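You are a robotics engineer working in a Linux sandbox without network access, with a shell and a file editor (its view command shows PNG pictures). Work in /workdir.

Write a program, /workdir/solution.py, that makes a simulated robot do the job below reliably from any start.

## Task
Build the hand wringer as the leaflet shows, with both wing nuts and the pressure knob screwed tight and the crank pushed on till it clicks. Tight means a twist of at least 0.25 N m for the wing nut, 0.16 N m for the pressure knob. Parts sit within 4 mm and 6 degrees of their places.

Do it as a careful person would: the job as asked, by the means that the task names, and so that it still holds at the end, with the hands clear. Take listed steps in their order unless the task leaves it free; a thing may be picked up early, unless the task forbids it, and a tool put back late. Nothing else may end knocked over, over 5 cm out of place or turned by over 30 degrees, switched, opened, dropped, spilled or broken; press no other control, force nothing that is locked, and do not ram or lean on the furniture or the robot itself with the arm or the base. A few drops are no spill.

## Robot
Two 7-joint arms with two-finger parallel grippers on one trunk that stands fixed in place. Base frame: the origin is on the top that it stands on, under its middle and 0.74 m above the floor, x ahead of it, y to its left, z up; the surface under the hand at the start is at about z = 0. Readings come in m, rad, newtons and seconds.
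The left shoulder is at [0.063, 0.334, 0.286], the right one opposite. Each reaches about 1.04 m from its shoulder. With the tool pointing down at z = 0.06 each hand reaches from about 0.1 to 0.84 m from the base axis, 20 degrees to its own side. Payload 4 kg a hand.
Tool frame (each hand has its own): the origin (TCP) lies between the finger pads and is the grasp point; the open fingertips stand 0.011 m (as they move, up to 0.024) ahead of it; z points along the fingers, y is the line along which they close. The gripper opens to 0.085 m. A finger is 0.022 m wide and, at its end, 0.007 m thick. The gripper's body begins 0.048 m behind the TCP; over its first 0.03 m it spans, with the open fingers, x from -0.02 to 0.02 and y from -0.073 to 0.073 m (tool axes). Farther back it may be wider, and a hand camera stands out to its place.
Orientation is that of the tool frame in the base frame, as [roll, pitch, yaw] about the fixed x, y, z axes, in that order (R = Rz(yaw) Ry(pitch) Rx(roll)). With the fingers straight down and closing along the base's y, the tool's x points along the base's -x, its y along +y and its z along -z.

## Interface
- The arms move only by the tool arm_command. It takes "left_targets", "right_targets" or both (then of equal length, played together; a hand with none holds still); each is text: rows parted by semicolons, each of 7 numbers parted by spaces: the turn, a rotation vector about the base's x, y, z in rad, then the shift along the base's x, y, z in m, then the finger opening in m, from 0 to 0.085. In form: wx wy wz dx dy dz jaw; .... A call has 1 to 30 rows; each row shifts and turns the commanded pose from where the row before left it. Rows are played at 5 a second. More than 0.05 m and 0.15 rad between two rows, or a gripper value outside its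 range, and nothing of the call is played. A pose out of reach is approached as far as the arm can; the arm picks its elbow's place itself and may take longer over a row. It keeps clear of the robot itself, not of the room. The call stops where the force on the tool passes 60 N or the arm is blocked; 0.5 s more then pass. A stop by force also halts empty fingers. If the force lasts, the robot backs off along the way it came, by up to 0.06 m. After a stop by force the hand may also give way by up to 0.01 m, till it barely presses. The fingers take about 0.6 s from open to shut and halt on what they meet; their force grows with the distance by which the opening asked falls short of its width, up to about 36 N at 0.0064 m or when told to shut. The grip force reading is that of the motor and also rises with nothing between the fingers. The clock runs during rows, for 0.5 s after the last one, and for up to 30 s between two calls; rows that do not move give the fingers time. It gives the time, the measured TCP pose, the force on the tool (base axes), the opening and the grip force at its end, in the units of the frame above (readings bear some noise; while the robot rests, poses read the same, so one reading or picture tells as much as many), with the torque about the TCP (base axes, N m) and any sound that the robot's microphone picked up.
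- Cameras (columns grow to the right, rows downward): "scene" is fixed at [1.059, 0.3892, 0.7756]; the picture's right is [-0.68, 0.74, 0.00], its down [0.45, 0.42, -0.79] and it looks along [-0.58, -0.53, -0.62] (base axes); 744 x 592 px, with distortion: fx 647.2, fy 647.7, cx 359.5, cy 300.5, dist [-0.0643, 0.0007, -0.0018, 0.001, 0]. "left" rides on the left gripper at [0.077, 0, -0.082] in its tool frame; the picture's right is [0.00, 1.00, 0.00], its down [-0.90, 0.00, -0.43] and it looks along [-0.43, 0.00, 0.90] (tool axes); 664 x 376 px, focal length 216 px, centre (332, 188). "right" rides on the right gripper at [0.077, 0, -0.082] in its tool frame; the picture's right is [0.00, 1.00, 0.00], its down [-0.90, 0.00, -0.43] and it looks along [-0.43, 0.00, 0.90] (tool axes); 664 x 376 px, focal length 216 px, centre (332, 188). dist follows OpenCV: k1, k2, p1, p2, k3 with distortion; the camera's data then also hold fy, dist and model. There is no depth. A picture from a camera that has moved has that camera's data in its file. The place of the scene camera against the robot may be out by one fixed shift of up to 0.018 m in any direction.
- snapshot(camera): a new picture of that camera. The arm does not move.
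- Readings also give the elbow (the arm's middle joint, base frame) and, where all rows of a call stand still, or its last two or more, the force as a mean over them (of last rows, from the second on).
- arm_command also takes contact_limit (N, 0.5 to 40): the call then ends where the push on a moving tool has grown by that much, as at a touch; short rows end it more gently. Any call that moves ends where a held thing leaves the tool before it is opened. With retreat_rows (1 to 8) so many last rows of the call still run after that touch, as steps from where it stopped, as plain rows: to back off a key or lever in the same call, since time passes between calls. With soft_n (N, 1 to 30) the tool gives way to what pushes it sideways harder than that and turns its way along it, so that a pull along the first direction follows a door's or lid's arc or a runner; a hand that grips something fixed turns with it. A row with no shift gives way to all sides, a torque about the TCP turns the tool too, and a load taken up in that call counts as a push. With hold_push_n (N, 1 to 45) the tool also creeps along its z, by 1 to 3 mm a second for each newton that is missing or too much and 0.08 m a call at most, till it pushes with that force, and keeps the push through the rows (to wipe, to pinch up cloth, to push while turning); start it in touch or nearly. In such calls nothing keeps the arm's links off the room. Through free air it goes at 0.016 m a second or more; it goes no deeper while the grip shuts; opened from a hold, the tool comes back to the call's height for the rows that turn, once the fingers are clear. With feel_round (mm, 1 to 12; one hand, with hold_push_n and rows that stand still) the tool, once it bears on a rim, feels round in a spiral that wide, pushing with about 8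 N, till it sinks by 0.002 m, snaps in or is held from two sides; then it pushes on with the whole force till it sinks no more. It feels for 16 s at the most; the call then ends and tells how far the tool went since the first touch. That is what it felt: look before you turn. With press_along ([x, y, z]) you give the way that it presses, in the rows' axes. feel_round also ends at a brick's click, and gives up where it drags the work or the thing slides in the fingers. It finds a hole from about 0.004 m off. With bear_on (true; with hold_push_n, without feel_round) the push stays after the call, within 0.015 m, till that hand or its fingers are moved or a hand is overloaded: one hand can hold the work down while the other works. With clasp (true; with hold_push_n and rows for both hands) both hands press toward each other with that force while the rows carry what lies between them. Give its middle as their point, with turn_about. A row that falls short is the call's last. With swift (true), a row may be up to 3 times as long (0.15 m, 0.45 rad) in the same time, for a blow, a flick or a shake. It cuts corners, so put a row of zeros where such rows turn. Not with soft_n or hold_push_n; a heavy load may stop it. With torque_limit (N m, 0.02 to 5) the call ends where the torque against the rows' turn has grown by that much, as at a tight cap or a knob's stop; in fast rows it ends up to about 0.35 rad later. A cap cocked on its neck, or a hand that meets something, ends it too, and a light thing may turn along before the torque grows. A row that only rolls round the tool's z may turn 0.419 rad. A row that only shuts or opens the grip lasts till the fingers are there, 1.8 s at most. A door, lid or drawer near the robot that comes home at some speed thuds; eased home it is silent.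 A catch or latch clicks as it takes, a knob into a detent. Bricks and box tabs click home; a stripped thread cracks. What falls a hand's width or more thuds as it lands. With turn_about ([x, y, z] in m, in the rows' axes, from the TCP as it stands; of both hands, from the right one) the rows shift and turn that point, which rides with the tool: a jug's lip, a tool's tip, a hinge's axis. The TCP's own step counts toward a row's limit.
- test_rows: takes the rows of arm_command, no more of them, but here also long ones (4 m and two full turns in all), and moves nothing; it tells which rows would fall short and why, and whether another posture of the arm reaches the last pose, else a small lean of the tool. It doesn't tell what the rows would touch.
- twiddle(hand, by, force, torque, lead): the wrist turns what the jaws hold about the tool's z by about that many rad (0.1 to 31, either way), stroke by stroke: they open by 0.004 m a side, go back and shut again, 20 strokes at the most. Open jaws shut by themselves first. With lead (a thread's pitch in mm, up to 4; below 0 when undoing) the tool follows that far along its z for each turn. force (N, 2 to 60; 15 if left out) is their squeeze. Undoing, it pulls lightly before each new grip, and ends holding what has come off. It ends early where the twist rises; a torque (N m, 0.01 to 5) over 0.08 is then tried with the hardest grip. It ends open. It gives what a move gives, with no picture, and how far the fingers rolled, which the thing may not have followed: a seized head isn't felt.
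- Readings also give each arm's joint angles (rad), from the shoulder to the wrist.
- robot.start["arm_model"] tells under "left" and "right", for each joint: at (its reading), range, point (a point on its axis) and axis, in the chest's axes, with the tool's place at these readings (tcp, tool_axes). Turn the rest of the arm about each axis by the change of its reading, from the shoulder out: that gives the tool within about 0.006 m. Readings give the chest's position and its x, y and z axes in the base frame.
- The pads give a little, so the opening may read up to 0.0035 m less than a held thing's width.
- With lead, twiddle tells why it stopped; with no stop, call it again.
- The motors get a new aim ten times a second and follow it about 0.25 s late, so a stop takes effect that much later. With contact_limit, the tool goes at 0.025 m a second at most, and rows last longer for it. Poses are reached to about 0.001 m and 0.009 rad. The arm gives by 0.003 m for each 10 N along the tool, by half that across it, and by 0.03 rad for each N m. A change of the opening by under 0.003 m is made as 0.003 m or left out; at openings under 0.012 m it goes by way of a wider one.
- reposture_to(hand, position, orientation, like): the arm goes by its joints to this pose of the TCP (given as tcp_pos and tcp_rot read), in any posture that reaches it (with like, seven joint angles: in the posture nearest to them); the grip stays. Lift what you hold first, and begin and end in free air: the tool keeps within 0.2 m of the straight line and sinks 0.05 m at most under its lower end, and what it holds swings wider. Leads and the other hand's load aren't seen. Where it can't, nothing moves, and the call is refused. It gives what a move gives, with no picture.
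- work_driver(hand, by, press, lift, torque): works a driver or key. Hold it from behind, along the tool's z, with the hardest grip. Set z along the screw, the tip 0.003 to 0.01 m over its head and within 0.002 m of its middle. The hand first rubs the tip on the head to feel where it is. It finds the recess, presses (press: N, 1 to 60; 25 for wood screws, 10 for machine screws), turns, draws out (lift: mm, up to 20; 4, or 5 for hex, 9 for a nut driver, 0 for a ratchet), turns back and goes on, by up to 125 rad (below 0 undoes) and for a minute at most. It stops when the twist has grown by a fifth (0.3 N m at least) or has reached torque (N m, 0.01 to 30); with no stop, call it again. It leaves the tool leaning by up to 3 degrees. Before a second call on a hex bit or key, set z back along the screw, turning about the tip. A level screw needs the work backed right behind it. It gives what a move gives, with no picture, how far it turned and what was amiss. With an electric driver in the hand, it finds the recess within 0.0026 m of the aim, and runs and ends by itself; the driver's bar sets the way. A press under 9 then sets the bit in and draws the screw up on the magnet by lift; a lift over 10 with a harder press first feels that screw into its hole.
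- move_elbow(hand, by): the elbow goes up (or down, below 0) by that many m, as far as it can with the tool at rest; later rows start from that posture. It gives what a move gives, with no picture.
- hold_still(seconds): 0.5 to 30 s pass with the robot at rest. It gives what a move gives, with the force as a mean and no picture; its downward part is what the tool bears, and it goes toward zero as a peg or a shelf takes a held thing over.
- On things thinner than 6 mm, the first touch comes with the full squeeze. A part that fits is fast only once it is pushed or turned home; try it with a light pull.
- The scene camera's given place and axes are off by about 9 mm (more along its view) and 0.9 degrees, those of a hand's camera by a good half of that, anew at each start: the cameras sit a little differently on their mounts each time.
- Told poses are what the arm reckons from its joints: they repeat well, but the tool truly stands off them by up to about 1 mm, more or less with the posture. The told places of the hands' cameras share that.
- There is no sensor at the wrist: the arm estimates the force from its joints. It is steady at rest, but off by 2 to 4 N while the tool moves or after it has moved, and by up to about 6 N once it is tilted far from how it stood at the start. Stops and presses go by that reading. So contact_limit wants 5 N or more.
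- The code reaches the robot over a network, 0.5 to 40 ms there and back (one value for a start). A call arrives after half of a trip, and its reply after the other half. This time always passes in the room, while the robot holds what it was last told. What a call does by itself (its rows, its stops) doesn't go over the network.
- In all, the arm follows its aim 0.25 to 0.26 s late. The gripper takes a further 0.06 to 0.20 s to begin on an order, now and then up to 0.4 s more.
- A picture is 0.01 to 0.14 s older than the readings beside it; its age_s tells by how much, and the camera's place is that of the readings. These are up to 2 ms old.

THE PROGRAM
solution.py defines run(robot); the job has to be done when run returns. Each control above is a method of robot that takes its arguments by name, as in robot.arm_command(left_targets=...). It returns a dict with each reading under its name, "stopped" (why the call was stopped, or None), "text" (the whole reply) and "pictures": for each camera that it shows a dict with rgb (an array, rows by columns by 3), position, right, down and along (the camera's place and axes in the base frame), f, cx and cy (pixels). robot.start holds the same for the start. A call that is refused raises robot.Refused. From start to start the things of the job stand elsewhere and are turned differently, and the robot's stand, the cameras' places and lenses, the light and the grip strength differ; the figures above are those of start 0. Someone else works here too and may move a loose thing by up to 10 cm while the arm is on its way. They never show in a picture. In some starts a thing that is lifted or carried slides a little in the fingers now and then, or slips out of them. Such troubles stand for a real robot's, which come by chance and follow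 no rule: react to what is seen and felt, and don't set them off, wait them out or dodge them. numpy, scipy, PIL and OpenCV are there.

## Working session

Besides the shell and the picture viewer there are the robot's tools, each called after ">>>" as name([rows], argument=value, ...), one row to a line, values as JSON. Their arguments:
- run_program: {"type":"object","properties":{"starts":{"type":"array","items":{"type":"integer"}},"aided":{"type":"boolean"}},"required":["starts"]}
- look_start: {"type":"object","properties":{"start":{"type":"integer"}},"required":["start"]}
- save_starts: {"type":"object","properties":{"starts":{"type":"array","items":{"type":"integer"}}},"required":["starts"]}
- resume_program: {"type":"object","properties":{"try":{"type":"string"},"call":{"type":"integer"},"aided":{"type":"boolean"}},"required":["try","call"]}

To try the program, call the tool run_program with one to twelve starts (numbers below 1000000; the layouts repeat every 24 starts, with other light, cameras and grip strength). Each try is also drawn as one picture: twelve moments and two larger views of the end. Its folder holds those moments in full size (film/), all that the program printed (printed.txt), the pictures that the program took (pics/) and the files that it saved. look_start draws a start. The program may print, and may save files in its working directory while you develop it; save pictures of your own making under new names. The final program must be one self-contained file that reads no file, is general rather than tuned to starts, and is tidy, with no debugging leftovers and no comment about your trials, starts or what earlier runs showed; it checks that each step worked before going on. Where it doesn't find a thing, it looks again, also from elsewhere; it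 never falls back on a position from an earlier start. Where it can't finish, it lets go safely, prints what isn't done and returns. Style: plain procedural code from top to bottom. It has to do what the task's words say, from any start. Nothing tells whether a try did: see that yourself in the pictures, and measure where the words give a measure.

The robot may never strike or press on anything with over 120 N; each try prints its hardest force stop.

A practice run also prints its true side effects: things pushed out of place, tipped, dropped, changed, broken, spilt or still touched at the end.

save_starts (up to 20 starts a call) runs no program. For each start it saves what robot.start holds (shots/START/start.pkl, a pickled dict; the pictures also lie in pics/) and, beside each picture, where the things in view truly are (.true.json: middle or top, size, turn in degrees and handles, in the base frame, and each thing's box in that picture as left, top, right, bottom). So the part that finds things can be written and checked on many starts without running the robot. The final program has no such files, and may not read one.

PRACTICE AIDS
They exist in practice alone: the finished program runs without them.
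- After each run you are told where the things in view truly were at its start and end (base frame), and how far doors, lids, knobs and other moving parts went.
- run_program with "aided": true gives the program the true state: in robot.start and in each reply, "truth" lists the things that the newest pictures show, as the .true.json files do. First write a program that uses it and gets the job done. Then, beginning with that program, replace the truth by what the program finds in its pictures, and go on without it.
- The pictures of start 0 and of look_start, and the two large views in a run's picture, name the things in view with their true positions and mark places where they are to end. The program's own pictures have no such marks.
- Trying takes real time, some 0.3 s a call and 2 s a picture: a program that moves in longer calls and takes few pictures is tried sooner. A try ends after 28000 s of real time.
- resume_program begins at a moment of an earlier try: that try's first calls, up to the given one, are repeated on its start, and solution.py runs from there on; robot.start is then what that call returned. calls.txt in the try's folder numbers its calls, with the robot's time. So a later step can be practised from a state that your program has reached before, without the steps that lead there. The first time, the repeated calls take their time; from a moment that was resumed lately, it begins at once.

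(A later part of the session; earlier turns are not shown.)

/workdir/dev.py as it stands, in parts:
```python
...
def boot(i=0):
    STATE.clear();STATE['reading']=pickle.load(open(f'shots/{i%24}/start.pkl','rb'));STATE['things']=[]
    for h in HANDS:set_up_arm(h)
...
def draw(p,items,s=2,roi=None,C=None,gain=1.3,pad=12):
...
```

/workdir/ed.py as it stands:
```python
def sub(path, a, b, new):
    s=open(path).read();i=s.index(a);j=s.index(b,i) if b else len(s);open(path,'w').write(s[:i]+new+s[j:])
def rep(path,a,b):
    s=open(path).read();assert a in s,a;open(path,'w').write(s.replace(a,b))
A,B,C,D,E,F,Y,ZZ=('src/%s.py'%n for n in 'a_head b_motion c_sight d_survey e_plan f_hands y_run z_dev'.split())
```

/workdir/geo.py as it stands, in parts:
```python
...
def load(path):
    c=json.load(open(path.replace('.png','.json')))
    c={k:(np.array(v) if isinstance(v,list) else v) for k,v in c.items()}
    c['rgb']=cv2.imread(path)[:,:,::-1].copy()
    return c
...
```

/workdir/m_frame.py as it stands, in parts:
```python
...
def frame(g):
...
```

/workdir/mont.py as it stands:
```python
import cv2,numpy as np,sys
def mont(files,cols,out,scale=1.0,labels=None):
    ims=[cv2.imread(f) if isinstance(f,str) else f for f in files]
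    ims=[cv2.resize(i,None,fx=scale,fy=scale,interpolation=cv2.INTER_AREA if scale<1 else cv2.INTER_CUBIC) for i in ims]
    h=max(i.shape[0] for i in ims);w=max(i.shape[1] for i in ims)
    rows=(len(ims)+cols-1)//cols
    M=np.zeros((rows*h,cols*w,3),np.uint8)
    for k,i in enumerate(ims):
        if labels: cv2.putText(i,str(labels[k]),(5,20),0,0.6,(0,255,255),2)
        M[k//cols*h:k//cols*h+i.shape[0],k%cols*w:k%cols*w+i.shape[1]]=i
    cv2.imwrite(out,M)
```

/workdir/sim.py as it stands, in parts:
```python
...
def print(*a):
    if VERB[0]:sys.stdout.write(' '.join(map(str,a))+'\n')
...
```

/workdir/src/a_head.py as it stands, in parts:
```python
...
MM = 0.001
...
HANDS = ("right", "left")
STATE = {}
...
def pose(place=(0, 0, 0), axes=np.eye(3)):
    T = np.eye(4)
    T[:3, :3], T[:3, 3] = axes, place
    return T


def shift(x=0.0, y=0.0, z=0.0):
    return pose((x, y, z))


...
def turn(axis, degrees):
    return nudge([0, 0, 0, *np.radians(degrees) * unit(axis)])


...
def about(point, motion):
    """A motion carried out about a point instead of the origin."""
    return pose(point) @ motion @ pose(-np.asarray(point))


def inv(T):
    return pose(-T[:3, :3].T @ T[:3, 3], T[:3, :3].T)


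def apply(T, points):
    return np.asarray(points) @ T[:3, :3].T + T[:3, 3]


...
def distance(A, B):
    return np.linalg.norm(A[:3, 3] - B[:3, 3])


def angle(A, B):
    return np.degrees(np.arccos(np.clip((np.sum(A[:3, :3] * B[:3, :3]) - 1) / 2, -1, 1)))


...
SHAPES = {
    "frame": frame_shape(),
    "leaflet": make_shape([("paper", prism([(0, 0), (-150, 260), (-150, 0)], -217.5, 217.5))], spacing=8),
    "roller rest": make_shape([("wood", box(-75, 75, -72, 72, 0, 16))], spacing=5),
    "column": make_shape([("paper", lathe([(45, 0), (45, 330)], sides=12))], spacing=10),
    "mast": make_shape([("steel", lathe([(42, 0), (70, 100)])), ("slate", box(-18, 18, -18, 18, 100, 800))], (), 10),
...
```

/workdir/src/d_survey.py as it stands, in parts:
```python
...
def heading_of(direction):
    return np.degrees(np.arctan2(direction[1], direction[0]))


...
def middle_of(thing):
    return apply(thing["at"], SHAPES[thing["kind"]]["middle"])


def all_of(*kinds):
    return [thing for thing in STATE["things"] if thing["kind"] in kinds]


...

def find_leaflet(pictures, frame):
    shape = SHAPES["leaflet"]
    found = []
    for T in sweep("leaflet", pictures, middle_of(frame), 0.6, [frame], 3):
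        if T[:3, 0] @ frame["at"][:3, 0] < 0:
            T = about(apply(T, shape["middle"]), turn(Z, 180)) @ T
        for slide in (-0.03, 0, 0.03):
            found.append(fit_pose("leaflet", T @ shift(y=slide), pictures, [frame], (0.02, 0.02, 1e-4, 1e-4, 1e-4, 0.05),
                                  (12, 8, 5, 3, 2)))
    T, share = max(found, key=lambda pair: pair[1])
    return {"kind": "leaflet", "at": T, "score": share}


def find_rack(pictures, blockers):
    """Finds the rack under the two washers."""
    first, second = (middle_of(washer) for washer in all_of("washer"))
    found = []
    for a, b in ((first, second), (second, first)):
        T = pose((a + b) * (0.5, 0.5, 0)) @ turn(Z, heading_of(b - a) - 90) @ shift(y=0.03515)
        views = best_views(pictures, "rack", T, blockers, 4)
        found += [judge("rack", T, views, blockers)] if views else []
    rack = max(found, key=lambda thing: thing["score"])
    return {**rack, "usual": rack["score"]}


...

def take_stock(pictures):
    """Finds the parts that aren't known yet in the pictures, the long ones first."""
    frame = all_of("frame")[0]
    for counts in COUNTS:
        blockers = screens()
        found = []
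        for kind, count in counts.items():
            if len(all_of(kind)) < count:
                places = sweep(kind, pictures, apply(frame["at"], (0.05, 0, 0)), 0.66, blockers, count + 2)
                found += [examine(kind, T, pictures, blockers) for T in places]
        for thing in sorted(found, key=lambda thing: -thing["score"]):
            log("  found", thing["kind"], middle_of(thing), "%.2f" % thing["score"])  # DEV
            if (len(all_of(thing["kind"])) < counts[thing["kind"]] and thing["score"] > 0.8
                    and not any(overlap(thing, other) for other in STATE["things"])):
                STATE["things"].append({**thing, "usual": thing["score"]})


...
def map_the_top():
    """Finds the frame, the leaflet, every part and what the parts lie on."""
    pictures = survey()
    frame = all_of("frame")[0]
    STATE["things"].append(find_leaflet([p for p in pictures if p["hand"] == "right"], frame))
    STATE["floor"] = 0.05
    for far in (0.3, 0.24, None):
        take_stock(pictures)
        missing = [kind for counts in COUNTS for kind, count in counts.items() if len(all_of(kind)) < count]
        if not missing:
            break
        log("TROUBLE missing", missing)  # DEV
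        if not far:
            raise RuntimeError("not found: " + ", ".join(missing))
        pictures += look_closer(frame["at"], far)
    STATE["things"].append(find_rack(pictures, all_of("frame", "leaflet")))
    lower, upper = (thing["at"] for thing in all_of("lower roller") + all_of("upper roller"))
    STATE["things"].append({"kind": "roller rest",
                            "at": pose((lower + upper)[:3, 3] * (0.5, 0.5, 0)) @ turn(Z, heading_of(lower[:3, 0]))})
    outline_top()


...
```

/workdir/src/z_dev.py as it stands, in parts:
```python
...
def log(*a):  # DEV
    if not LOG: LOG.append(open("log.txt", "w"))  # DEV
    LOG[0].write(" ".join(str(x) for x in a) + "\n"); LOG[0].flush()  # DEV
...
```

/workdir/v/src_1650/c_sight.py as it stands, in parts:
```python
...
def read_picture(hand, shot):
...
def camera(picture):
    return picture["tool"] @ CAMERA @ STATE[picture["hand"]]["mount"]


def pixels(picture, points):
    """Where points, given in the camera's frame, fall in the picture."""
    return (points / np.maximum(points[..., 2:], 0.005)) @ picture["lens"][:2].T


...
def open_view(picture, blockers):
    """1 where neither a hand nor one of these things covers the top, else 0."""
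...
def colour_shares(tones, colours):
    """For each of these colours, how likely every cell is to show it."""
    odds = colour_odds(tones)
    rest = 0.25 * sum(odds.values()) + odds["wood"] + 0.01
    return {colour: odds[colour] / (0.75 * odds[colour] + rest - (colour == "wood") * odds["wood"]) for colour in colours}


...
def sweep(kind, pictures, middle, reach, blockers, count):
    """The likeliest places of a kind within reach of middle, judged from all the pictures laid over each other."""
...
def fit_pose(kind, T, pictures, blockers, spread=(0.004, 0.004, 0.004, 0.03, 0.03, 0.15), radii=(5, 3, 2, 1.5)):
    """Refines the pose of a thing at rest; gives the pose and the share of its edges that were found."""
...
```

```bash
cd /workdir && cat > t42.py <<'E'
from dev import *
import sys,time
def survey_pics(run):
    S=None
    n=17
    P=at_survey(run)
    return P
def at_survey(run):
    boot(int(run.split('start')[1]))
    fs=sorted(glob.glob(f'runs/{run}/P*.pkl'))
    ds=[]
    for f in fs:
        d=pickle.load(open(f,'rb'))
        if any(t['kind']=='leaflet' for t in d['state']['things']):break
        ds.append(d)
    last=d
    for h in HANDS: STATE[h].update({k:last['state']['arms'][h][k] for k in('mount','datum','bias')})
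    STATE['things']=[t for t in last['state']['things'] if t['kind'] in('mast','column','frame')]
    P=[]
    for k,d in enumerate(ds):
        d['shot']['rgb']=cv2.imdecode(d['shot']['rgb'],1);STATE['reading']={**STATE['reading'],**d['reading']}
        p=read_picture(d['hand'],d['shot']);p['number']=k;P.append(p)
    return P,last
def print_map(p):
    t=p['tones']; paper=colour_shares(t,{'paper'})['paper']
    ink=np.float32(cv2.morphologyEx(t[...,2],cv2.MORPH_BLACKHAT,np.ones((21,21)))>0.4)
    return np.minimum(cv2.blur(paper,(31,31))*2,cv2.blur(ink,(31,31))*5).clip(0,1)
if __name__=='__main__':
    ims=[]
    for run in sys.argv[1:]:
        P,last=at_survey(run)
        for k in (2,6,7,8):
            p=P[k];m=print_map(p)
            ims.append(cv2.resize(np.hstack([p['rgb'][...,::-1].astype(np.uint8),np.dstack([np.uint8(255*m)]*3)]),None,fx=.5,fy=.5))
    cv2.imwrite('v/a.png',np.vstack([np.hstack(ims[i:i+2]) for i in range(0,len(ims),2)]))
E
python3 t42.py 025_start115 025_start119
```

```text
(no output)
```

View /workdir/v/a.png

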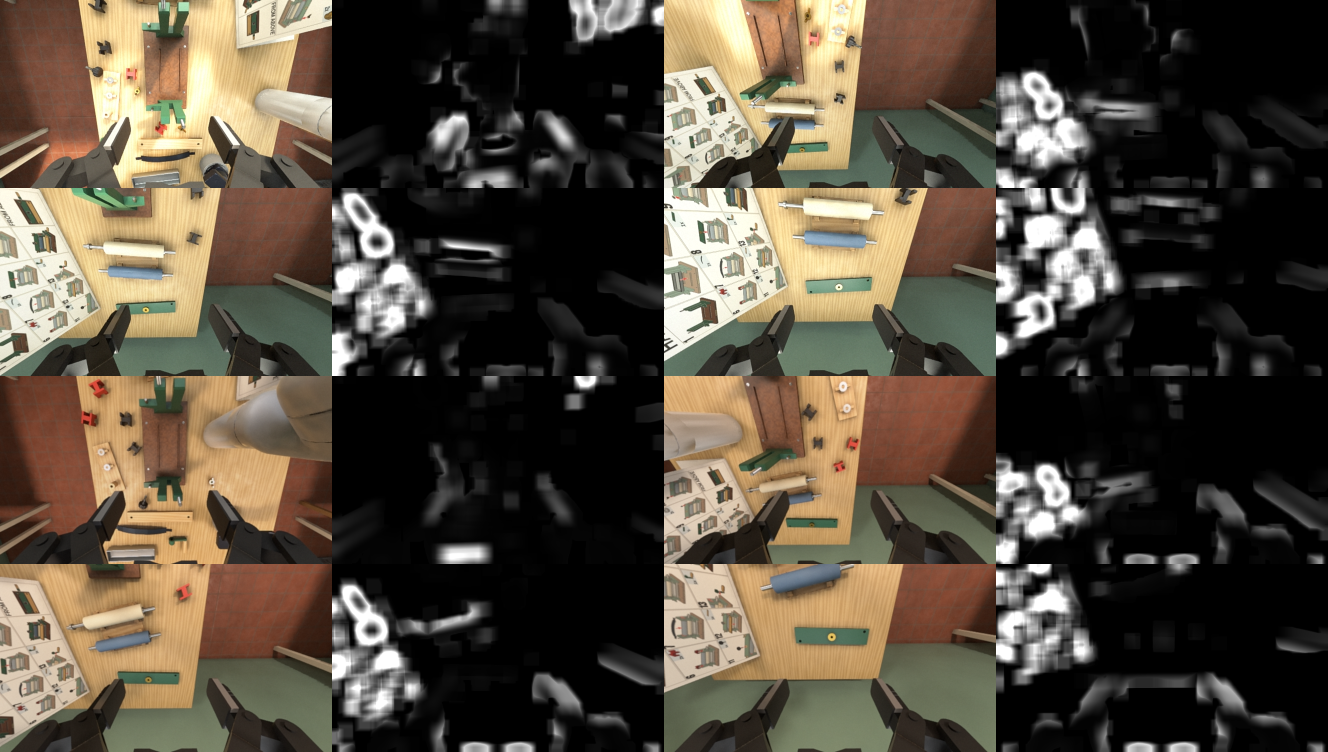

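```bash
cd /workdir && python3 - <<'E'
from ed import *
sub(D,'def find_leaflet','def find_rack','''def print_map(picture):
    """Above 0 where the picture shows ink on paper, below 0 where it doesn't, and 0 where a hand is in the way."""
    paper = colour_shares(picture["tones"], {"paper"})["paper"]
    ink = np.float32(cv2.morphologyEx(picture["tones"][..., 2], cv2.MORPH_BLACKHAT, np.ones((21, 21))) > 0.4)
    printed = np.minimum(2 * cv2.blur(paper, (31, 31)), 5 * cv2.blur(ink, (31, 31))).clip(0, 0.6)
    return np.pad((printed - 0.25) * open_view(picture, []), 1)


def find_leaflet(pictures, frame):
    """Finds the leaflet on its stand, first by its print and then by its edges."""
    sheet = np.array([(-0.15 * up, y, 0.26 * up) for up in np.linspace(0.05, 0.95, 7) for y in np.linspace(-0.2, 0.2, 9)])
    views = [(picture, inv(camera(picture)), print_map(picture)) for picture in pictures]

    def most_printed(T, reach, step, yaws):
        poses = np.array([pose(T[:3, 3] + (x, y, 0), T[:3, :3]) @ turn(Z, yaw) for yaw in yaws
                          for x, y in itertools.product(np.arange(-reach, reach, step), repeat=2)])
        points, merits = sheet @ poses[:, :3, :3].transpose(0, 2, 1) + poses[:, None, :3, 3], 0
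        for picture, to_camera, printed in views:
            spots = (pixels(picture, apply(to_camera, points)) + 1).clip(0, np.subtract(printed.shape[::-1], 1)).astype(int)
            merits = merits + printed[spots[..., 1], spots[..., 0]].sum(1)
        return poses[merits.argmax()]

    rough = most_printed(most_printed(frame["at"], 0.7, 0.04, range(-75, 76, 15)), 0.05, 0.01, range(-12, 13, 3))
    log("leaflet rough", rough[:3, 3], heading_of(rough[:3, 0]))  # DEV
    T, share = max((fit_pose("leaflet", rough @ shift(x, y), pictures, [frame], (0.02, 0.02, 1e-4, 1e-4, 1e-4, 0.05),
                             (12, 8, 5, 3, 2)) for x in (0, -0.02) for y in (-0.03, 0, 0.03)), key=lambda pair: pair[1])
    return {"kind": "leaflet", "at": T, "score": share}


''')
E
cat > t43.py <<'E'
from t42 import *
for d in sorted(glob.glob('runs/%s*'%sys.argv[1])):
    run=d[5:]
    try:P,last=at_survey(run)
    except Exception as e: print(run,e);continue
    old=[t for t in last['state']['things'] if t['kind']=='leaflet'][0]
    R=[];import dev;dev.log=lambda *a:R.append(a)
    t=time.time();L=find_leaflet([p for p in P if p['hand']=='right'],all_of('frame')[0])
    r=[a for a in R if a[0]=='leaflet rough'][0]
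    print(run[-3:],'%.2f/%.2f'%(L['score'],old['score']),'d %.0f a %.0f'%(distance(L['at'],old['at'])/MM,angle(L['at'],old['at'])),'rough %.0f %.0f'%(np.linalg.norm(r[1]-L['at'][:3,3])/MM,r[2]-heading_of(L['at'][:3,0])),'%.1fs'%(time.time()-t),end=' | ',flush=True)
E
(python3 t43.py 025 > v/o1 2>&1; python3 t43.py 019 >> v/o1 2>&1) & python3 t43.py 024 > v/o2 2>&1; wait; cat v/o1 v/o2
```

```text
112 0.47/0.48 d 0 a 0 rough 5 -2 2.0s | 113 0.40/0.46 d 2 a 1 rough 12 -0 1.9s | 114 0.53/0.54 d 0 a 0 rough 4 -0 2.0s | 115 0.34/0.25 d 702 a 5 rough 7 -1 2.0s | 116 0.25/0.45 d 203 a 62 rough 29 -0 2.0s | 117 0.30/0.47 d 10 a 3 rough 10 -1 2.3s | 118 0.48/0.48 d 0 a 0 rough 9 -1 2.2s | 119 0.20/0.37 d 197 a 68 rough 40 -0 1.9s | 120 0.47/0.47 d 0 a 0 rough 1 0 1.8s | 121 0.28/0.49 d 84 a 4 rough 9 -2 1.7s | 122 0.46/0.53 d 7 a 1 rough 24 -1 1.8s | 123 0.19/0.53 d 104 a 19 rough 38 -1 1.9s | 019_start48 'datum'
019_start49 'datum'
019_start50 'datum'
019_start51 'datum'
019_start52 'datum'
019_start53 'datum'
019_start54 'datum'
019_start55 'datum'
100 0.32/0.50 d 61 a 9 rough 6 -2 2.2s | 101 0.30/0.46 d 14 a 4 rough 12 -0 2.1s | 102 0.41/0.43 d 1 a 0 rough 13 2 2.1s | 103 0.59/0.58 d 0 a 0 rough 5 -2 2.0s | 104 0.56/0.55 d 0 a 0 rough 3 -1 2.1s | 105 0.31/0.53 d 46 a 3 rough 17 -3 2.2s | 106 0.21/0.43 d 183 a 64 rough 36 -1 2.1s | 107 0.42/0.42 d 0 a 0 rough 29 7 2.0s | 108 0.45/0.49 d 2 a 0 rough 38 6 2.0s | 109 0.28/0.48 d 26 a 5 rough 12 -1 1.9s | 110 0.52/0.52 d 0 a 0 rough 17 -1 2.1s | 111 0.59/0.58 d 0 a 0 rough 10 -0 2.2s | 
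```

```bash
cd /workdir && python3 - <<'E'
from ed import *
sub(D,'def find_leaflet','def find_rack','''def find_leaflet(pictures, frame):
    """Finds the leaflet on its stand: roughly by its print, then by its outline and edges."""
    shape = SHAPES["leaflet"]
    sheet = [(-0.15 * up, y, 0.26 * up) for up in np.linspace(0.05, 0.95, 7) for y in np.linspace(-0.2, 0.2, 9)]
    grid = itertools.product(np.arange(-0.7, 0.7, 0.02), repeat=2)
    places, merits = np.array([apply(frame["at"] @ shift(x, y), sheet) for x, y in grid]), 0
    for picture in pictures:
        printed = print_map(picture)
        spots = pixels(picture, apply(inv(camera(picture)), places)) + 1
        spots = spots.clip(0, np.subtract(printed.shape[::-1], 1)).astype(int)
        merits = merits + printed[spots[..., 1], spots[..., 0]].sum(1)
    found = []
    log("leaflet rough", places[merits.argmax()].mean(0), 0)  # DEV
    for T in sweep("leaflet", pictures, places[merits.argmax()].mean(0), 0.2, [frame], 3):
        if T[:3, 0] @ frame["at"][:3, 0] < 0:
            T = about(apply(T, shape["middle"]), turn(Z, 180)) @ T
        for slide in (-0.03, 0, 0.03):
            found.append(fit_pose("leaflet", T @ shift(y=slide), pictures, [frame], (0.02, 0.02, 1e-4, 1e-4, 1e-4, 0.05),
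                                  (12, 8, 5, 3, 2)))
    T, share = max(found, key=lambda pair: pair[1])
    return {"kind": "leaflet", "at": T, "score": share}


''')
E
sed -i "s/np.linalg.norm(r\[1\]-L\['at'\]\[:3,3\])\/MM,r\[2\]-heading_of(L\['at'\]\[:3,0\])/np.linalg.norm((r[1]-middle_of(L))[:2])\/MM,0/" t43.py
(python3 t43.py 025 > v/o1 2>&1; python3 t43.py 023 >> v/o1 2>&1) & (python3 t43.py 024 > v/o2 2>&1;python3 t43.py 022 >> v/o2 2>&1); wait; cat v/o1 v/o2 | cut -c1-1500
```

```text
112 0.48/0.48 d 0 a 0 rough 15 0 3.5s | 113 0.46/0.46 d 0 a 0 rough 16 0 3.6s | 114 0.54/0.54 d 0 a 0 rough 8 0 3.2s | 115 0.48/0.25 d 688 a 10 rough 26 0 3.4s | 116 0.45/0.45 d 0 a 0 rough 5 0 3.0s | 117 0.47/0.47 d 0 a 0 rough 33 0 3.5s | 118 0.50/0.48 d 90 a 0 rough 90 0 3.4s | 119 0.37/0.37 d 0 a 0 rough 10 0 3.2s | 120 0.47/0.47 d 0 a 0 rough 11 0 3.4s | 121 0.49/0.49 d 0 a 0 rough 85 0 3.2s | 122 0.52/0.53 d 0 a 0 rough 50 0 3.2s | 123 0.52/0.53 d 0 a 0 rough 21 0 3.4s | Traceback (most recent call last):
  File "/workdir/t43.py", line 8, in <module>
    t=time.time();L=find_leaflet([p for p in P if p['hand']=='right'],all_of('frame')[0])
                    ~~~~~~~~~~~~^^^^^^^^^^^^^^^^^^^^^^^^^^^^^^^^^^^^^^^^^^^^^^^^^^^^^^^^^
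  File "/workdir/src/d_survey.py", line 201, in find_leaflet
    log("leaflet rough", places[merits.argmax()].mean(0), 0)  # DEV
                                ^^^^^^^^^^^^^
AttributeError: 'int' object has no attribute 'argmax'
100 0.52/0.50 d 79 a 0 rough 32 0 3.4s | 101 0.46/0.46 d 0 a 0 rough 34 0 3.1s | 102 0.43/0.43 d 0 a 0 rough 3 0 3.6s | 103 0.58/0.58 d 0 a 0 rough 69 0 3.4s | 104 0.55/0.55 d 0 a 0 rough 19 0 3.0s | 105 0.53/0.53 d 0 a 0 rough 29 0 3.2s | 106 0.43/0.43 d 0 a 0 rough 42 0 3.3s | 107 0.42/0.42 d 0 a 0 rough 25 0 3.2s | 108 0.50/0.49 d 0 a 0 rough 43 0 3.2s | 109 0.48/0.48 d 0 a 0 rough 28 0 3.2s | 110 0.52/0.52 d 0 a 0 rough 7 0 3.2s | 111 0.58/0.58 d 0 a 0 rough 11 0 3.2s | Traceback (most recent call last):
  File "/workdir/t43.py", line 8, in <module>
    t=time.time();L=find_leaflet([p for p in P if p['hand']=='right'],all_of('frame')[0])
                    ~~~~~~~~~~~~^^^^^^^^^^^^^^^^^^^^^^^^^^^^^^^^^^^^^^^^^^^^^^^^^^^^^^^^^
  File "/workdir/src/d_survey.py", line 201, in find_leaflet
    log("leaflet rough", places[merits.argmax()].mean(0), 0)  # DEV
                                ^^^^^^^^^^^^^
AttributeError: 'int' object has no attribute 'argmax'
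```

```bash
cd /workdir && python3 - <<'E'
from ed import *
sub(D,'    found = []\n    log("leaflet rough"','def find_rack','''    log("leaflet rough", places[merits.argmax()].mean(0), 0)  # DEV

    def best_of(poses):
        return max((fit_pose("leaflet", T, pictures, [frame], (0.02, 0.02, 1e-4, 1e-4, 1e-4, 0.05), (12, 8, 5, 3, 2))
                    for T in poses), key=lambda pair: pair[1])

    T = best_of(about(apply(T, shape["middle"]), turn(Z, 180 * (T[:3, 0] @ frame["at"][:3, 0] < 0))) @ T
                for T in sweep("leaflet", pictures, places[merits.argmax()].mean(0), 0.2, [frame], 5))[0]
    T, share = best_of(T @ shift(y=slide) for slide in np.arange(-6, 7) * 0.02)
    return {"kind": "leaflet", "at": T, "score": share}


''')
E
cat > t43.py <<'E'
from t42 import *
import json
for d in sorted(glob.glob('runs/%s*'%sys.argv[1])):
    run=d[5:]
    P,last=at_survey(run)
    old=[t for t in last['state']['things'] if t['kind']=='leaflet'][0]
    n=int(run[-3:])%24; tr=[]
    for f in glob.glob(f'shots/{n}/pics/*.true.json'):
        j=json.load(open(f)); j=j if isinstance(j,list) else j.get('things',j)
        tr+=[t for t in j if 'leaflet' in t['name']]
    L=find_leaflet([p for p in P if p['hand']=='right'],all_of('frame')[0])
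    c=np.array(tr[0]['centre']) if tr else None
    print(run[-3:],'%.2f/%.2f'%(L['score'],old['score']),'d %.0f'%(distance(L['at'],old['at'])/MM),*(['true %.0f/%.0f'%tuple(np.linalg.norm((c-middle_of(x))[:2])/MM for x in (L,old))] if tr else []),end=' | ',flush=True)
E
(python3 t43.py 025 > v/o1 2>&1) & (python3 t43.py 024 > v/o2 2>&1); wait; cat v/o1 v/o2 | cut -c1-1500
```

```text
112 0.48/0.48 d 0 | 113 0.46/0.46 d 0 | 114 0.54/0.54 d 0 | 115 0.49/0.25 d 746 | 116 0.45/0.45 d 0 | 117 0.48/0.47 d 0 | 118 0.58/0.48 d 172 | 119 0.39/0.37 d 92 | 120 0.47/0.47 d 0 | 121 0.50/0.49 d 0 | 122 0.53/0.53 d 0 | 123 0.53/0.53 d 0 | 100 0.56/0.50 d 80 | 101 0.47/0.46 d 0 | 102 0.43/0.43 d 0 | 103 0.59/0.58 d 0 | 104 0.54/0.55 d 0 | 105 0.54/0.53 d 0 | 106 0.43/0.43 d 0 | 107 0.42/0.42 d 0 | 108 0.50/0.49 d 1 | 109 0.48/0.48 d 0 | 110 0.53/0.52 d 0 | 111 0.59/0.58 d 0 | 
```

```bash
cd /workdir && cat > t44.py <<'E'
from t42 import *
ims=[]
for run in sys.argv[1:]:
    P,last=at_survey(run)
    L=find_leaflet([p for p in P if p['hand']=='right'],all_of('frame')[0])
    print(run,middle_of(L),heading_of(L['at'][:3,0]))
    ims.append(np.hstack([cv2.resize(draw(P[k],[('leaflet',L['at'])],s=2,gain=1),None,fx=.33,fy=.33,interpolation=cv2.INTER_AREA) for k in (1,7,9)]))
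cv2.imwrite('v/a.png',np.vstack(ims))
E
python3 t44.py 025_start118 025_start119 025_start115 024_start100; grep -ho "leaflet[^;]*" runs/*/printed.txt | head -3; python3 - <<'E'
import json,glob
for n in (22,23,19,4):
    for f in glob.glob(f'/workdir/shots/{n}/pics/*.true.json'):
        s=open(f).read(); i=s.find('leaflet'); print(n,f[-20:],s[i-10:i+130].replace('\n','').replace('  ','') if i>0 else '')
E
```

```text
025_start118 [-0.062 -0.791  0.13 ] -5.250288325439448
025_start119 [-0.054 -0.744  0.13 ] 3.0249630446598195
025_start115 [ 0.491 -0.604  0.13 ] 53.4074424707835
024_start100 [ 0.112 -0.627  0.13 ] 13.746455223649296
22 /000_scene.true.json 
22 /000_right.true.json 
22 s/000_left.true.json 
23 /000_scene.true.json 
23 /000_right.true.json 
23 s/000_left.true.json 
19 /000_scene.true.json 
19 /000_right.true.json 
19 s/000_left.true.json 
4 /000_scene.true.json 
4 /000_right.true.json 
4 s/000_left.true.json 
```

View /workdir/v/a.png

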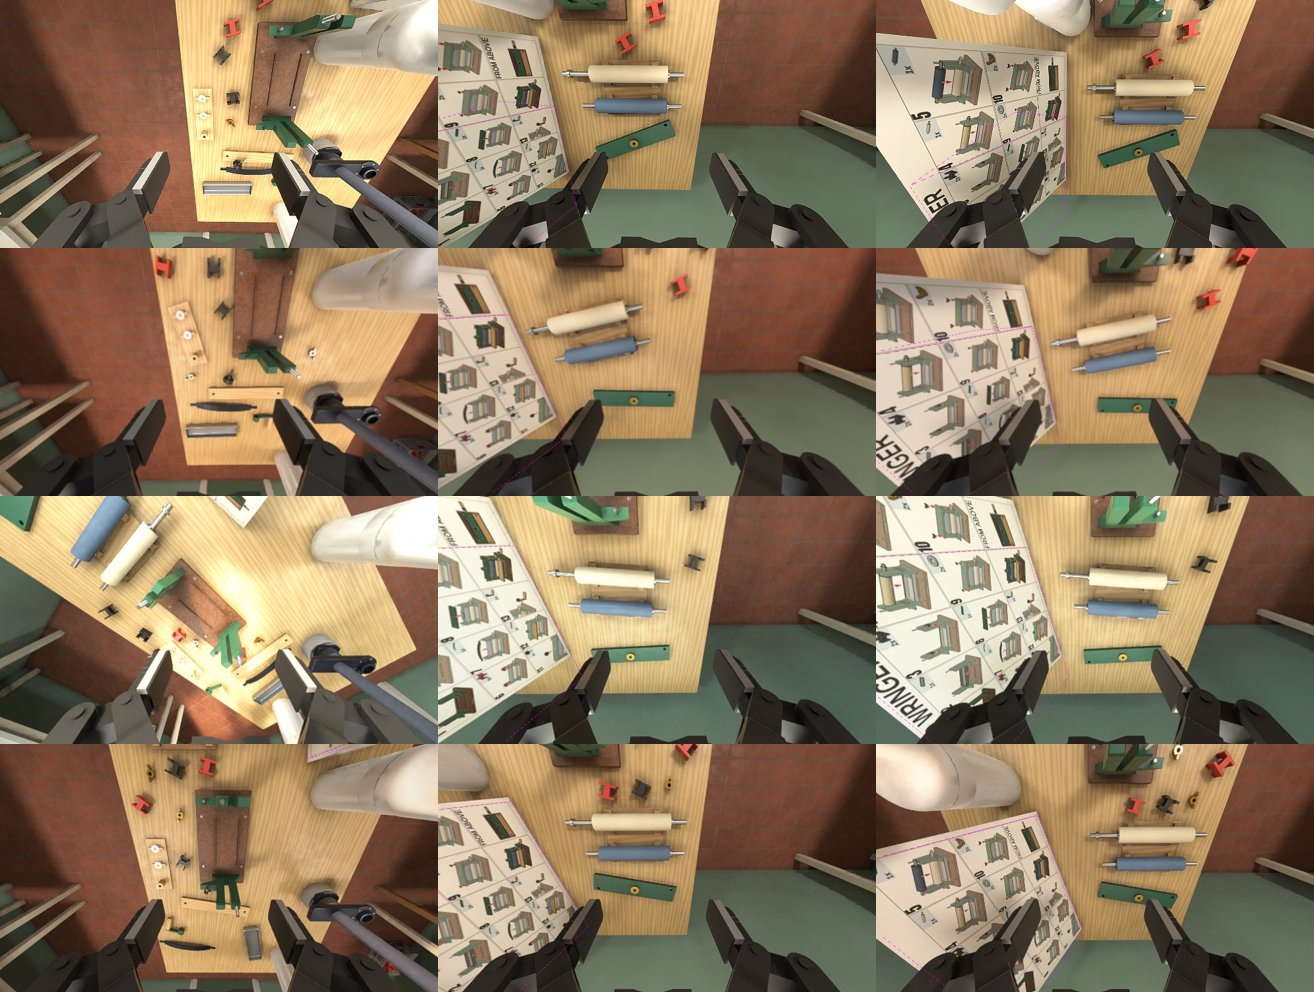

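```bash
cd /workdir && python3 - <<'E'
from ed import *
sub(D,'def print_map','def find_rack','''def print_map(picture):
    """Above 0 where the picture shows printed paper, below 0 where it doesn't, and 0 where a hand is in the way."""
    free = open_view(picture, [])
    paper = cv2.blur(colour_shares(picture["tones"], {"paper"})["paper"] * free, (5, 5))
    paper = cv2.morphologyEx(paper, cv2.MORPH_CLOSE, np.ones((45, 45)))
    ink = free * (cv2.morphologyEx(picture["tones"][..., 2], cv2.MORPH_BLACKHAT, np.ones((21, 21))) > 0.4)
    return np.pad((np.minimum(2 * paper, 15 * cv2.blur(ink, (61, 61))).clip(0, 1) - 0.5) * free, 1)


def find_leaflet(pictures, frame):
    """Finds the leaflet on its stand: roughly by its print, then by its outline and edges."""
    shape = SHAPES["leaflet"]
    sheet = [(-0.15 * up, y, 0.26 * up) for up in np.linspace(0.05, 0.95, 7) for y in np.linspace(-0.21, 0.21, 22)]
    views = [(picture, print_map(picture)) for picture in pictures]

    def most_printed(poses):
        points, merits = np.array([apply(T, sheet) for T in poses]), 0
        for picture, printed in views:
            spots = pixels(picture, apply(inv(camera(picture)), points)) + 1
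            spots = spots.clip(0, np.subtract(printed.shape[::-1], 1)).astype(int)
            merits = merits + printed[spots[..., 1], spots[..., 0]].sum(1)
        return poses[merits.argmax()]

    def fitted(T):
        return fit_pose("leaflet", T, pictures, [frame], (0.02, 0.02, 1e-4, 1e-4, 1e-4, 0.05), (12, 8, 5, 3, 2))

    rough = most_printed([frame["at"] @ shift(x, y) for x, y in itertools.product(np.arange(-0.7, 0.7, 0.03), repeat=2)])
    poses = [about(apply(T, shape["middle"]), turn(Z, 180 * (T[:3, 0] @ frame["at"][:3, 0] < 0))) @ T
             for T in sweep("leaflet", pictures, apply(rough, shape["middle"]), 0.2, [frame], 5)]
    T = max(map(fitted, poses), key=lambda pair: pair[1])[0]
    T, share = fitted(most_printed([T @ shift(y=slide) for slide in np.arange(-0.2, 0.2, 0.005)]))
    return {"kind": "leaflet", "at": T, "score": share}


''')
E
(python3 t43.py 025 > v/o1 2>&1) & (python3 t43.py 024 > v/o2 2>&1); wait; cat v/o1 v/o2 | cut -c1-1500;  python3 t44.py 025_start118 025_start115 024_start100
```

```text
112 0.48/0.48 d 0 | 113 0.46/0.46 d 0 | 114 0.54/0.54 d 0 | 115 0.42/0.25 d 689 | 116 0.45/0.45 d 0 | 117 0.48/0.47 d 0 | 118 0.49/0.48 d 0 | 119 0.37/0.37 d 0 | 120 0.47/0.47 d 0 | 121 0.47/0.49 d 90 | 122 0.34/0.53 d 27 | 123 0.53/0.53 d 0 | 100 0.50/0.50 d 89 | 101 0.47/0.46 d 0 | 102 0.43/0.43 d 0 | 103 0.58/0.58 d 0 | 104 0.54/0.55 d 1 | 105 0.54/0.53 d 0 | 106 0.43/0.43 d 0 | 107 0.42/0.42 d 0 | 108 0.37/0.49 d 39 | 109 0.48/0.48 d 0 | 110 0.53/0.52 d 0 | 111 0.59/0.58 d 0 | 
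025_start118 [-0.047 -0.62   0.13 ] -4.950886767758508
025_start115 [ 0.417 -0.552  0.13 ] 52.30432317109222
024_start100 [ 0.11  -0.618  0.13 ] 13.527976111290144
```

View /workdir/v/a.png

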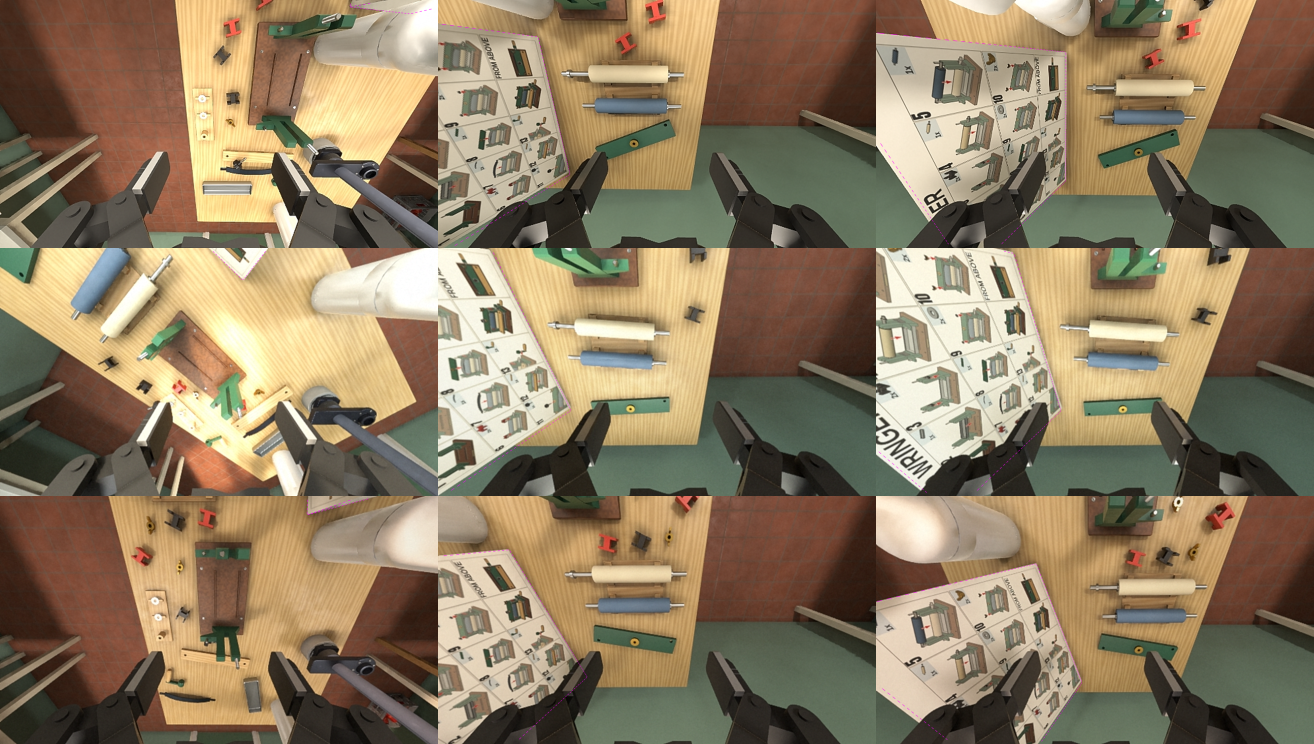

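```bash
cd /workdir && python3 - <<'E'
from ed import *
sub(D,'    def fitted(T):','def find_rack','''    def best_fit(poses):
        return max((fit_pose("leaflet", T, pictures, [frame], (0.02, 0.02, 1e-4, 1e-4, 1e-4, 0.05), (12, 8, 5, 3, 2))
                    for T in poses), key=lambda pair: pair[1])

    T = most_printed([frame["at"] @ shift(x, y) for x, y in itertools.product(np.arange(-0.7, 0.7, 0.03), repeat=2)])
    T = best_fit(about(apply(T, shape["middle"]), turn(Z, 180 * (T[:3, 0] @ frame["at"][:3, 0] < 0))) @ T
                 for T in sweep("leaflet", pictures, apply(T, shape["middle"]), 0.2, [frame], 5))[0]
    T = most_printed([T @ shift(y=slide) for slide in np.arange(-0.2, 0.2, 0.005)])
    T, share = best_fit(T @ shift(y=slide) for slide in (-0.03, -0.015, 0, 0.015, 0.03))
    return {"kind": "leaflet", "at": T, "score": share}


''')
E
(python3 t43.py 025 > v/o1 2>&1) & (python3 t43.py 024 > v/o2 2>&1); wait; cat v/o1 v/o2 | tr '|' '\n' | grep -v "d [01] *$" | tr '\n' '|';  python3 t44.py 025_start121; cat src/d_tumble.py
```

```text
 115 0.47/0.25 d 687 | 121 0.47/0.49 d 90 | 100 0.56/0.50 d 80 | 108 0.42/0.49 d 14 | |025_start121 [ 0.009 -0.647  0.13 ] 1.953212369472005


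# ---------------------------------------------------------------- finding a part that lies anyhow

def expected_view(picture, things):
    """The depth and the colour that each pixel would have if there were only the hands, these things and the top."""
    size = picture["rgb"].shape[:2]
    rays = np.dstack([*np.indices(size)[::-1], np.ones(size)]) @ np.linalg.inv(picture["lens"]).T
    depths, colours = np.full(size, 9, np.float32), np.full(size, "wood", "U8")
    for shape, T in picture["hands"] + models(things):
        C = inv(T) @ camera(picture)
        for faces, corners, colour in zip(shape["planes"], shape["corners"], shape["colours"]):
            covered, points = np.zeros(size, np.uint8), apply(inv(C), corners)
            if points[:, 2].max() > 0.01:
                fill(covered, pixels(picture, points), 1)
            where = np.nonzero(covered)
            rate = rays[where] @ (faces[:, :3] @ C[:3, :3]).T
            depth = np.where(rate < 0, (faces[:, :3] @ C[:3, 3] + faces[:, 3]) / -rate.clip(None, -1e-9), 0).max(1)
            nearer = depth < depths[where]
            where = where[0][nearer], where[1][nearer]
            depths[where], colours[where] = depth[nearer], colour
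    return depths, colours


def evidence(kind, picture, things):
    """For each pixel, the depth of what is known there, and how much its tone speaks for each piece of a part."""
    depths, colours = expected_view(picture, things)
    odds = colour_odds(picture["tones"])
    theirs = sum(odds[colour] * (cv2.dilate(np.float32(colours == colour), np.ones((3, 3)))
                                 + 0.1 * (colour not in SHAPES[kind]["colours"])) for colour in odds)
    ours = np.array([odds[colour] for colour in SHAPES[kind]["colours"]])
    gains = (ours - theirs) / (ours + theirs + 1) * (colours != "paper")
    return depths, np.pad((gains + gains.max(0))[:, 1:-1, 1:-1] / 2, ((0, 0), (1, 1), (1, 1)))


def gains_at(picture, depths, gains, points, pieces):
    """The evidence at points, given in the camera's frame, for these pieces; it is nil where they would be hidden."""
    spots = np.rint(pixels(picture, points)).astype(int)
    index = np.ravel_multi_index((spots[..., 1], spots[..., 0]), depths.shape, "clip")
    return gains.take(index + pieces * depths.size) * (points[..., 2] < depths.take(index) + 0.002)


@functools.cache
def skin(kind):
    """Points spread evenly over a part's surface, about its middle; their outward directions and their pieces; many
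    directions, and which of the points show from each of them."""
    shape, chance = SHAPES[kind], np.random.default_rng(0)
    hulls = [ConvexHull(corners) for corners in shape["corners"]]
    triangles = np.vstack([hull.points[hull.simplices] for hull in hulls])
    areas = np.linalg.norm(np.cross(*(triangles[:, k] - triangles[:, 0] for k in (1, 2))), axis=1)
    picks = chance.choice(len(areas), 3000, p=areas / areas.sum())
    points = np.einsum("nk,nkj->nj", chance.dirichlet((1, 1, 1), len(picks)), triangles[picks])
    normals = np.vstack([hull.equations[:, :3] for hull in hulls])[picks]
    pieces = np.repeat(np.arange(len(hulls)), [len(hull.simplices) for hull in hulls])[picks]
    gaps, kept = np.array([depth_in(shape, point[None], 0.1) for point in points + 0.0002 * normals]) * 1e6, []
    for _ in range(240):
        kept.append(gaps.argmax())
        gaps = np.minimum(gaps, np.linalg.norm(points - points[kept[-1]], axis=1))
    sides = unit(chance.normal(size=(600, 3)))
    shows = np.array([~hidden(shape, points[kept], shape["middle"] + 0.4 * side) for side in sides])
    return points[kept] - shape["middle"], normals[kept], pieces[kept], sides, shows


def covered(kind, views, turns, middles, count=240):
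    """The evidence that a part would cover at each of these poses, and how much of it would show."""
    points, normals, pieces, sides, shows = skin(kind)
    gained, shown = 0, 0
    for picture, C, depths, gains in views:
        axes, places = (C[:3, :3] @ turns.as_matrix()).transpose(0, 2, 1), apply(C, middles)
        local = points[:count] @ axes + places[:, None]
        area = (-np.einsum("ijk,ijk->ij", local, normals[:count] @ axes)).clip(0) / local[..., 2].clip(0.1) ** 3
        area *= shows[(np.einsum("ijk,ik->ij", axes, places) @ sides.T).argmin(1), :count]
        gain = gains_at(picture, depths, gains, local, pieces[:count])
        gained, shown = gained + np.mean(area * gain, 1), shown + np.mean(area * (gain != 0), 1)
    return gained, shown


def likely_poses(kind, views, middle, reach):
    """A few different poses within reach of middle at which a part covers the most evidence, the best first."""
    shape, points, chance = SHAPES[kind], skin(kind)[0], np.random.default_rng(0)
    levers = np.linalg.norm(np.cross(points[:, None], np.eye(3)), axis=2).max(0)
    spots = chance.uniform((-reach, -reach, 0), (reach, reach, 0.22), (int(4e6 * reach), 3)) + middle * (1, 1, 0)
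    spots = spots[beyond_top(spots) < 0.15]
    merits = np.max([sum(gains_at(picture, depths, gains, apply(C, spots), piece) for picture, C, depths, gains in views)
                     for piece in np.unique(shape["colours"], return_index=True)[1]], 0)
    turns = Rotation.from_quat(chance.normal(size=(12000, 4)))
    middles = chance.choice(spots[merits >= merits.max() - 0.5 * abs(merits.max())], len(turns))
    middles -= turns.apply(chance.choice(points, len(turns)))
    for count, step in zip(np.geomspace(800, 60, 30).astype(int), np.geomspace(0.008, 0.0007, 30)):
        scores = covered(kind, views, turns, middles, min(24000 // count, 240))[0].reshape(8, -1)
        best = scores.argmax(0) * scores.shape[1] + np.arange(scores.shape[1])
        best = np.tile(best[scores.max(0).argsort()[::-1][:count]], 8)
        noise = chance.normal(0, step, (len(best), 6)) * (np.arange(len(best)) >= count)[:, None]
        turns, middles = turns[best] * Rotation.from_rotvec(noise[:, 3:] / levers), middles[best] + 0.6 * noise[:, :3]
    poses = []
    for place, axes in zip(middles[:count], turns.as_matrix()):
        T = pose(place, axes) @ pose(-shape["middle"])
        if len(poses) < 8 and all(np.abs(apply(T - other @ likeness, shape["box"])).max() > 0.006
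                                  for other in poses for likeness in likenesses(kind)):
            poses.append(T)
    return poses + [T @ about(shape["middle"] + points.mean(0), turn(axis, 180)) for T in poses[:2] for axis in (X, Y, Z)]


def way_out(thing):
    """The place of a part that lies among other things, with a straight way on which it comes free of them."""
    shape, things, axes = SHAPES[thing["kind"]], loose_things([thing]), all_of("frame")[0]["at"][:3, :3]
    for way in unit(np.array([Z, Z + X, Z - X, Z + Y, Z - Y, Z + 4 * X, Z - 4 * X]) @ axes.T):
        for rise in np.arange(0.01, 0.2, 0.01):
            T = pose(rise * way) @ thing["at"]
            if not is_clear(shape, T, -0.002, things):
                break
            if rise > 0.035 and is_clear(shape, T, 0.008, things):
                return place_at(thing["at"], rise, way)
    return place_at(thing["at"])


def locate(thing, pictures, reach):
    """Seeks a part within reach of where it was, lying flat or on or against other things; tells whether it was found."""
    kind, shape, things, before = thing["kind"], SHAPES[thing["kind"]], loose_things([thing]), dict(thing)
    flat = refind(thing, pictures, reach)
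    if flat and thing["score"] > 0.95 * min(thing["usual"], 1.8):
        return True
    views = [(picture, inv(camera(picture)), *evidence(kind, picture, things)) for picture in pictures]
    spread = np.array([0.003] * 3 + [min(0.003 / shape["radius"], 0.15)] * 3)
    fits = [fit_pose(kind, thing["at"], pictures, things, spread / 20, (2, 1.5))] if flat else []
    fits += [fit_pose(kind, T, pictures, things, spread, (4, 3, 2, 2, 1.5))
             for T in [thing["at"], *thing.get("bound for", []), *likely_poses(kind, views, middle_of(before), reach)]]
    poses, merits = (np.array(values) for values in zip(*fits))
    gained, shown = covered(kind, views, Rotation.from_matrix(poses[:, :3, :3]), poses[:, :3] @ np.r_[shape["middle"], 1])
    cover = gained / (shown[gained.argmax()] + 1e-9) * (kind != "feed board")
    merits += np.where(merits > 0.48, cover.clip(0.12), cover)
    merits += 0.06 * (poses[:, 2, 2] * before["at"][2, 2] - 1) * (shape["radius"] > 0.06 and "roller" not in kind)
    merits -= [0.15 * (lowest(shape, T) < -0.003 or not is_clear(shape, T, -0.003, things)
                       or lowest(shape, T) > 0.005 and is_clear(shape, T, 0.005, things)) for T in poses]
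    merits[0] += 0.12 * flat
    for i in merits.argsort()[::-1][:5]: log("    tumbled", i, apply(poses[i], shape["middle"]), poses[i][2, :3], "%.0f" % heading_of(poses[i][:3, 0]), "share %.2f cover %.2f merit %.2f" % (fits[i][1], gained[i] / shown[gained.argmax()], merits[i]))  # DEV
    log("located", kind, "flat", flat, "best", merits.argmax(), "%.2f" % merits.max(), "first %.2f" % merits[0])  # DEV
    if merits.max() < (0.35 if kind == "feed board" else 0.6) or flat and merits.argmax() == 0:
        return flat
    thing.update(at=poses[merits.argmax()], lost=False)
    thing["place"] = way_out(thing)
    return True
```

View /workdir/v/a.png

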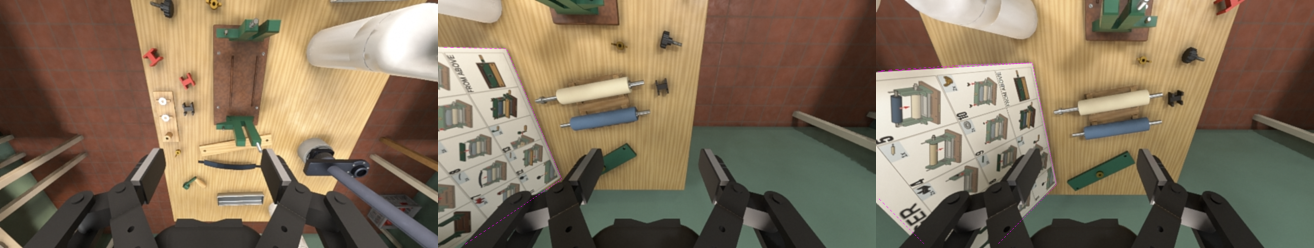

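```bash
cd /workdir && python3 - <<'E'
from ed import *
rep(D,'''def take_stock(pictures):
    """Finds the parts that aren't known yet in the pictures, the long ones first."""''','''def take_stock(pictures, least):
    """Finds the parts that aren't known yet in the pictures, the long ones first, if they score at least so much."""''')
rep(D,'thing["score"] > 0.8\n','thing["score"] > least\n')
rep(D,'''    for far in (0.3, 0.24, None):
        take_stock(pictures)''','''    for least, far in ((1.15, 0.3), (1, 0.24), (0.8, None)):
        take_stock(pictures, least)''')
E
cat > t45.py <<'E'
from t42 import *
import dev
for run in sys.argv[1:]:
    P,last=at_survey(run)
    STATE['things'].append(find_leaflet([p for p in P if p['hand']=='right'],all_of('frame')[0]))
    R=[];dev.log=lambda *a:R.append(a)
    take_stock(P,1.15)
    print(run,*['%s %s %.2f;'%(t['kind'],np.round(middle_of(t),3),t['score']) for t in STATE['things'][5:]])
    print([a[1:] for a in R if a[0]=='  found' and a[1] in('washer','crank')])
    if len(all_of('washer'))==2: r=find_rack(P,all_of('frame','leaflet'));print(middle_of(r),r['score'])
E
python3 t45.py 025_start115
```

```text
025_start115 top bar [ 0.768 -0.465  0.01 ] 2.27; leaf spring [0.167 0.108 0.009] 2.10; feed board [0.197 0.05  0.006] 2.02; drip pan [0.123 0.209 0.011] 1.73; lower roller [ 0.57  -0.306  0.026] 1.68; upper roller [ 0.635 -0.356  0.026] 1.47; wing nut [ 0.213 -0.028  0.011] 2.43; wing nut [ 0.432 -0.019  0.011] 2.40; upper bearing [0.272 0.024 0.013] 2.27; lower bearing [ 0.602 -0.053  0.013] 1.93; upper bearing [ 0.485 -0.051  0.013] 1.80; lower bearing [ 0.694 -0.138  0.013] 1.73; crank [0.359 0.23  0.013] 1.63; pressure knob [0.584 0.027 0.017] 1.60; washer [0.523 0.015 0.017] 1.56; washer [0.491 0.058 0.017] 1.40;
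[('crank', array([0.359, 0.23 , 0.013]), '1.63'), ('washer', array([0.523, 0.015, 0.017]), '1.56'), ('washer', array([0.491, 0.058, 0.017]), '1.40'), ('crank', array([0.37 , 0.207, 0.034]), '1.28'), ('washer', array([0.575, 0.024, 0.017]), '1.01'), ('crank', array([ 0.247, -0.416,  0.012]), '1.00'), ('washer', array([ 0.231, -0.497,  0.001]), '0.00')]
[0.486 0.064 0.017] 1.6195357381693913
```

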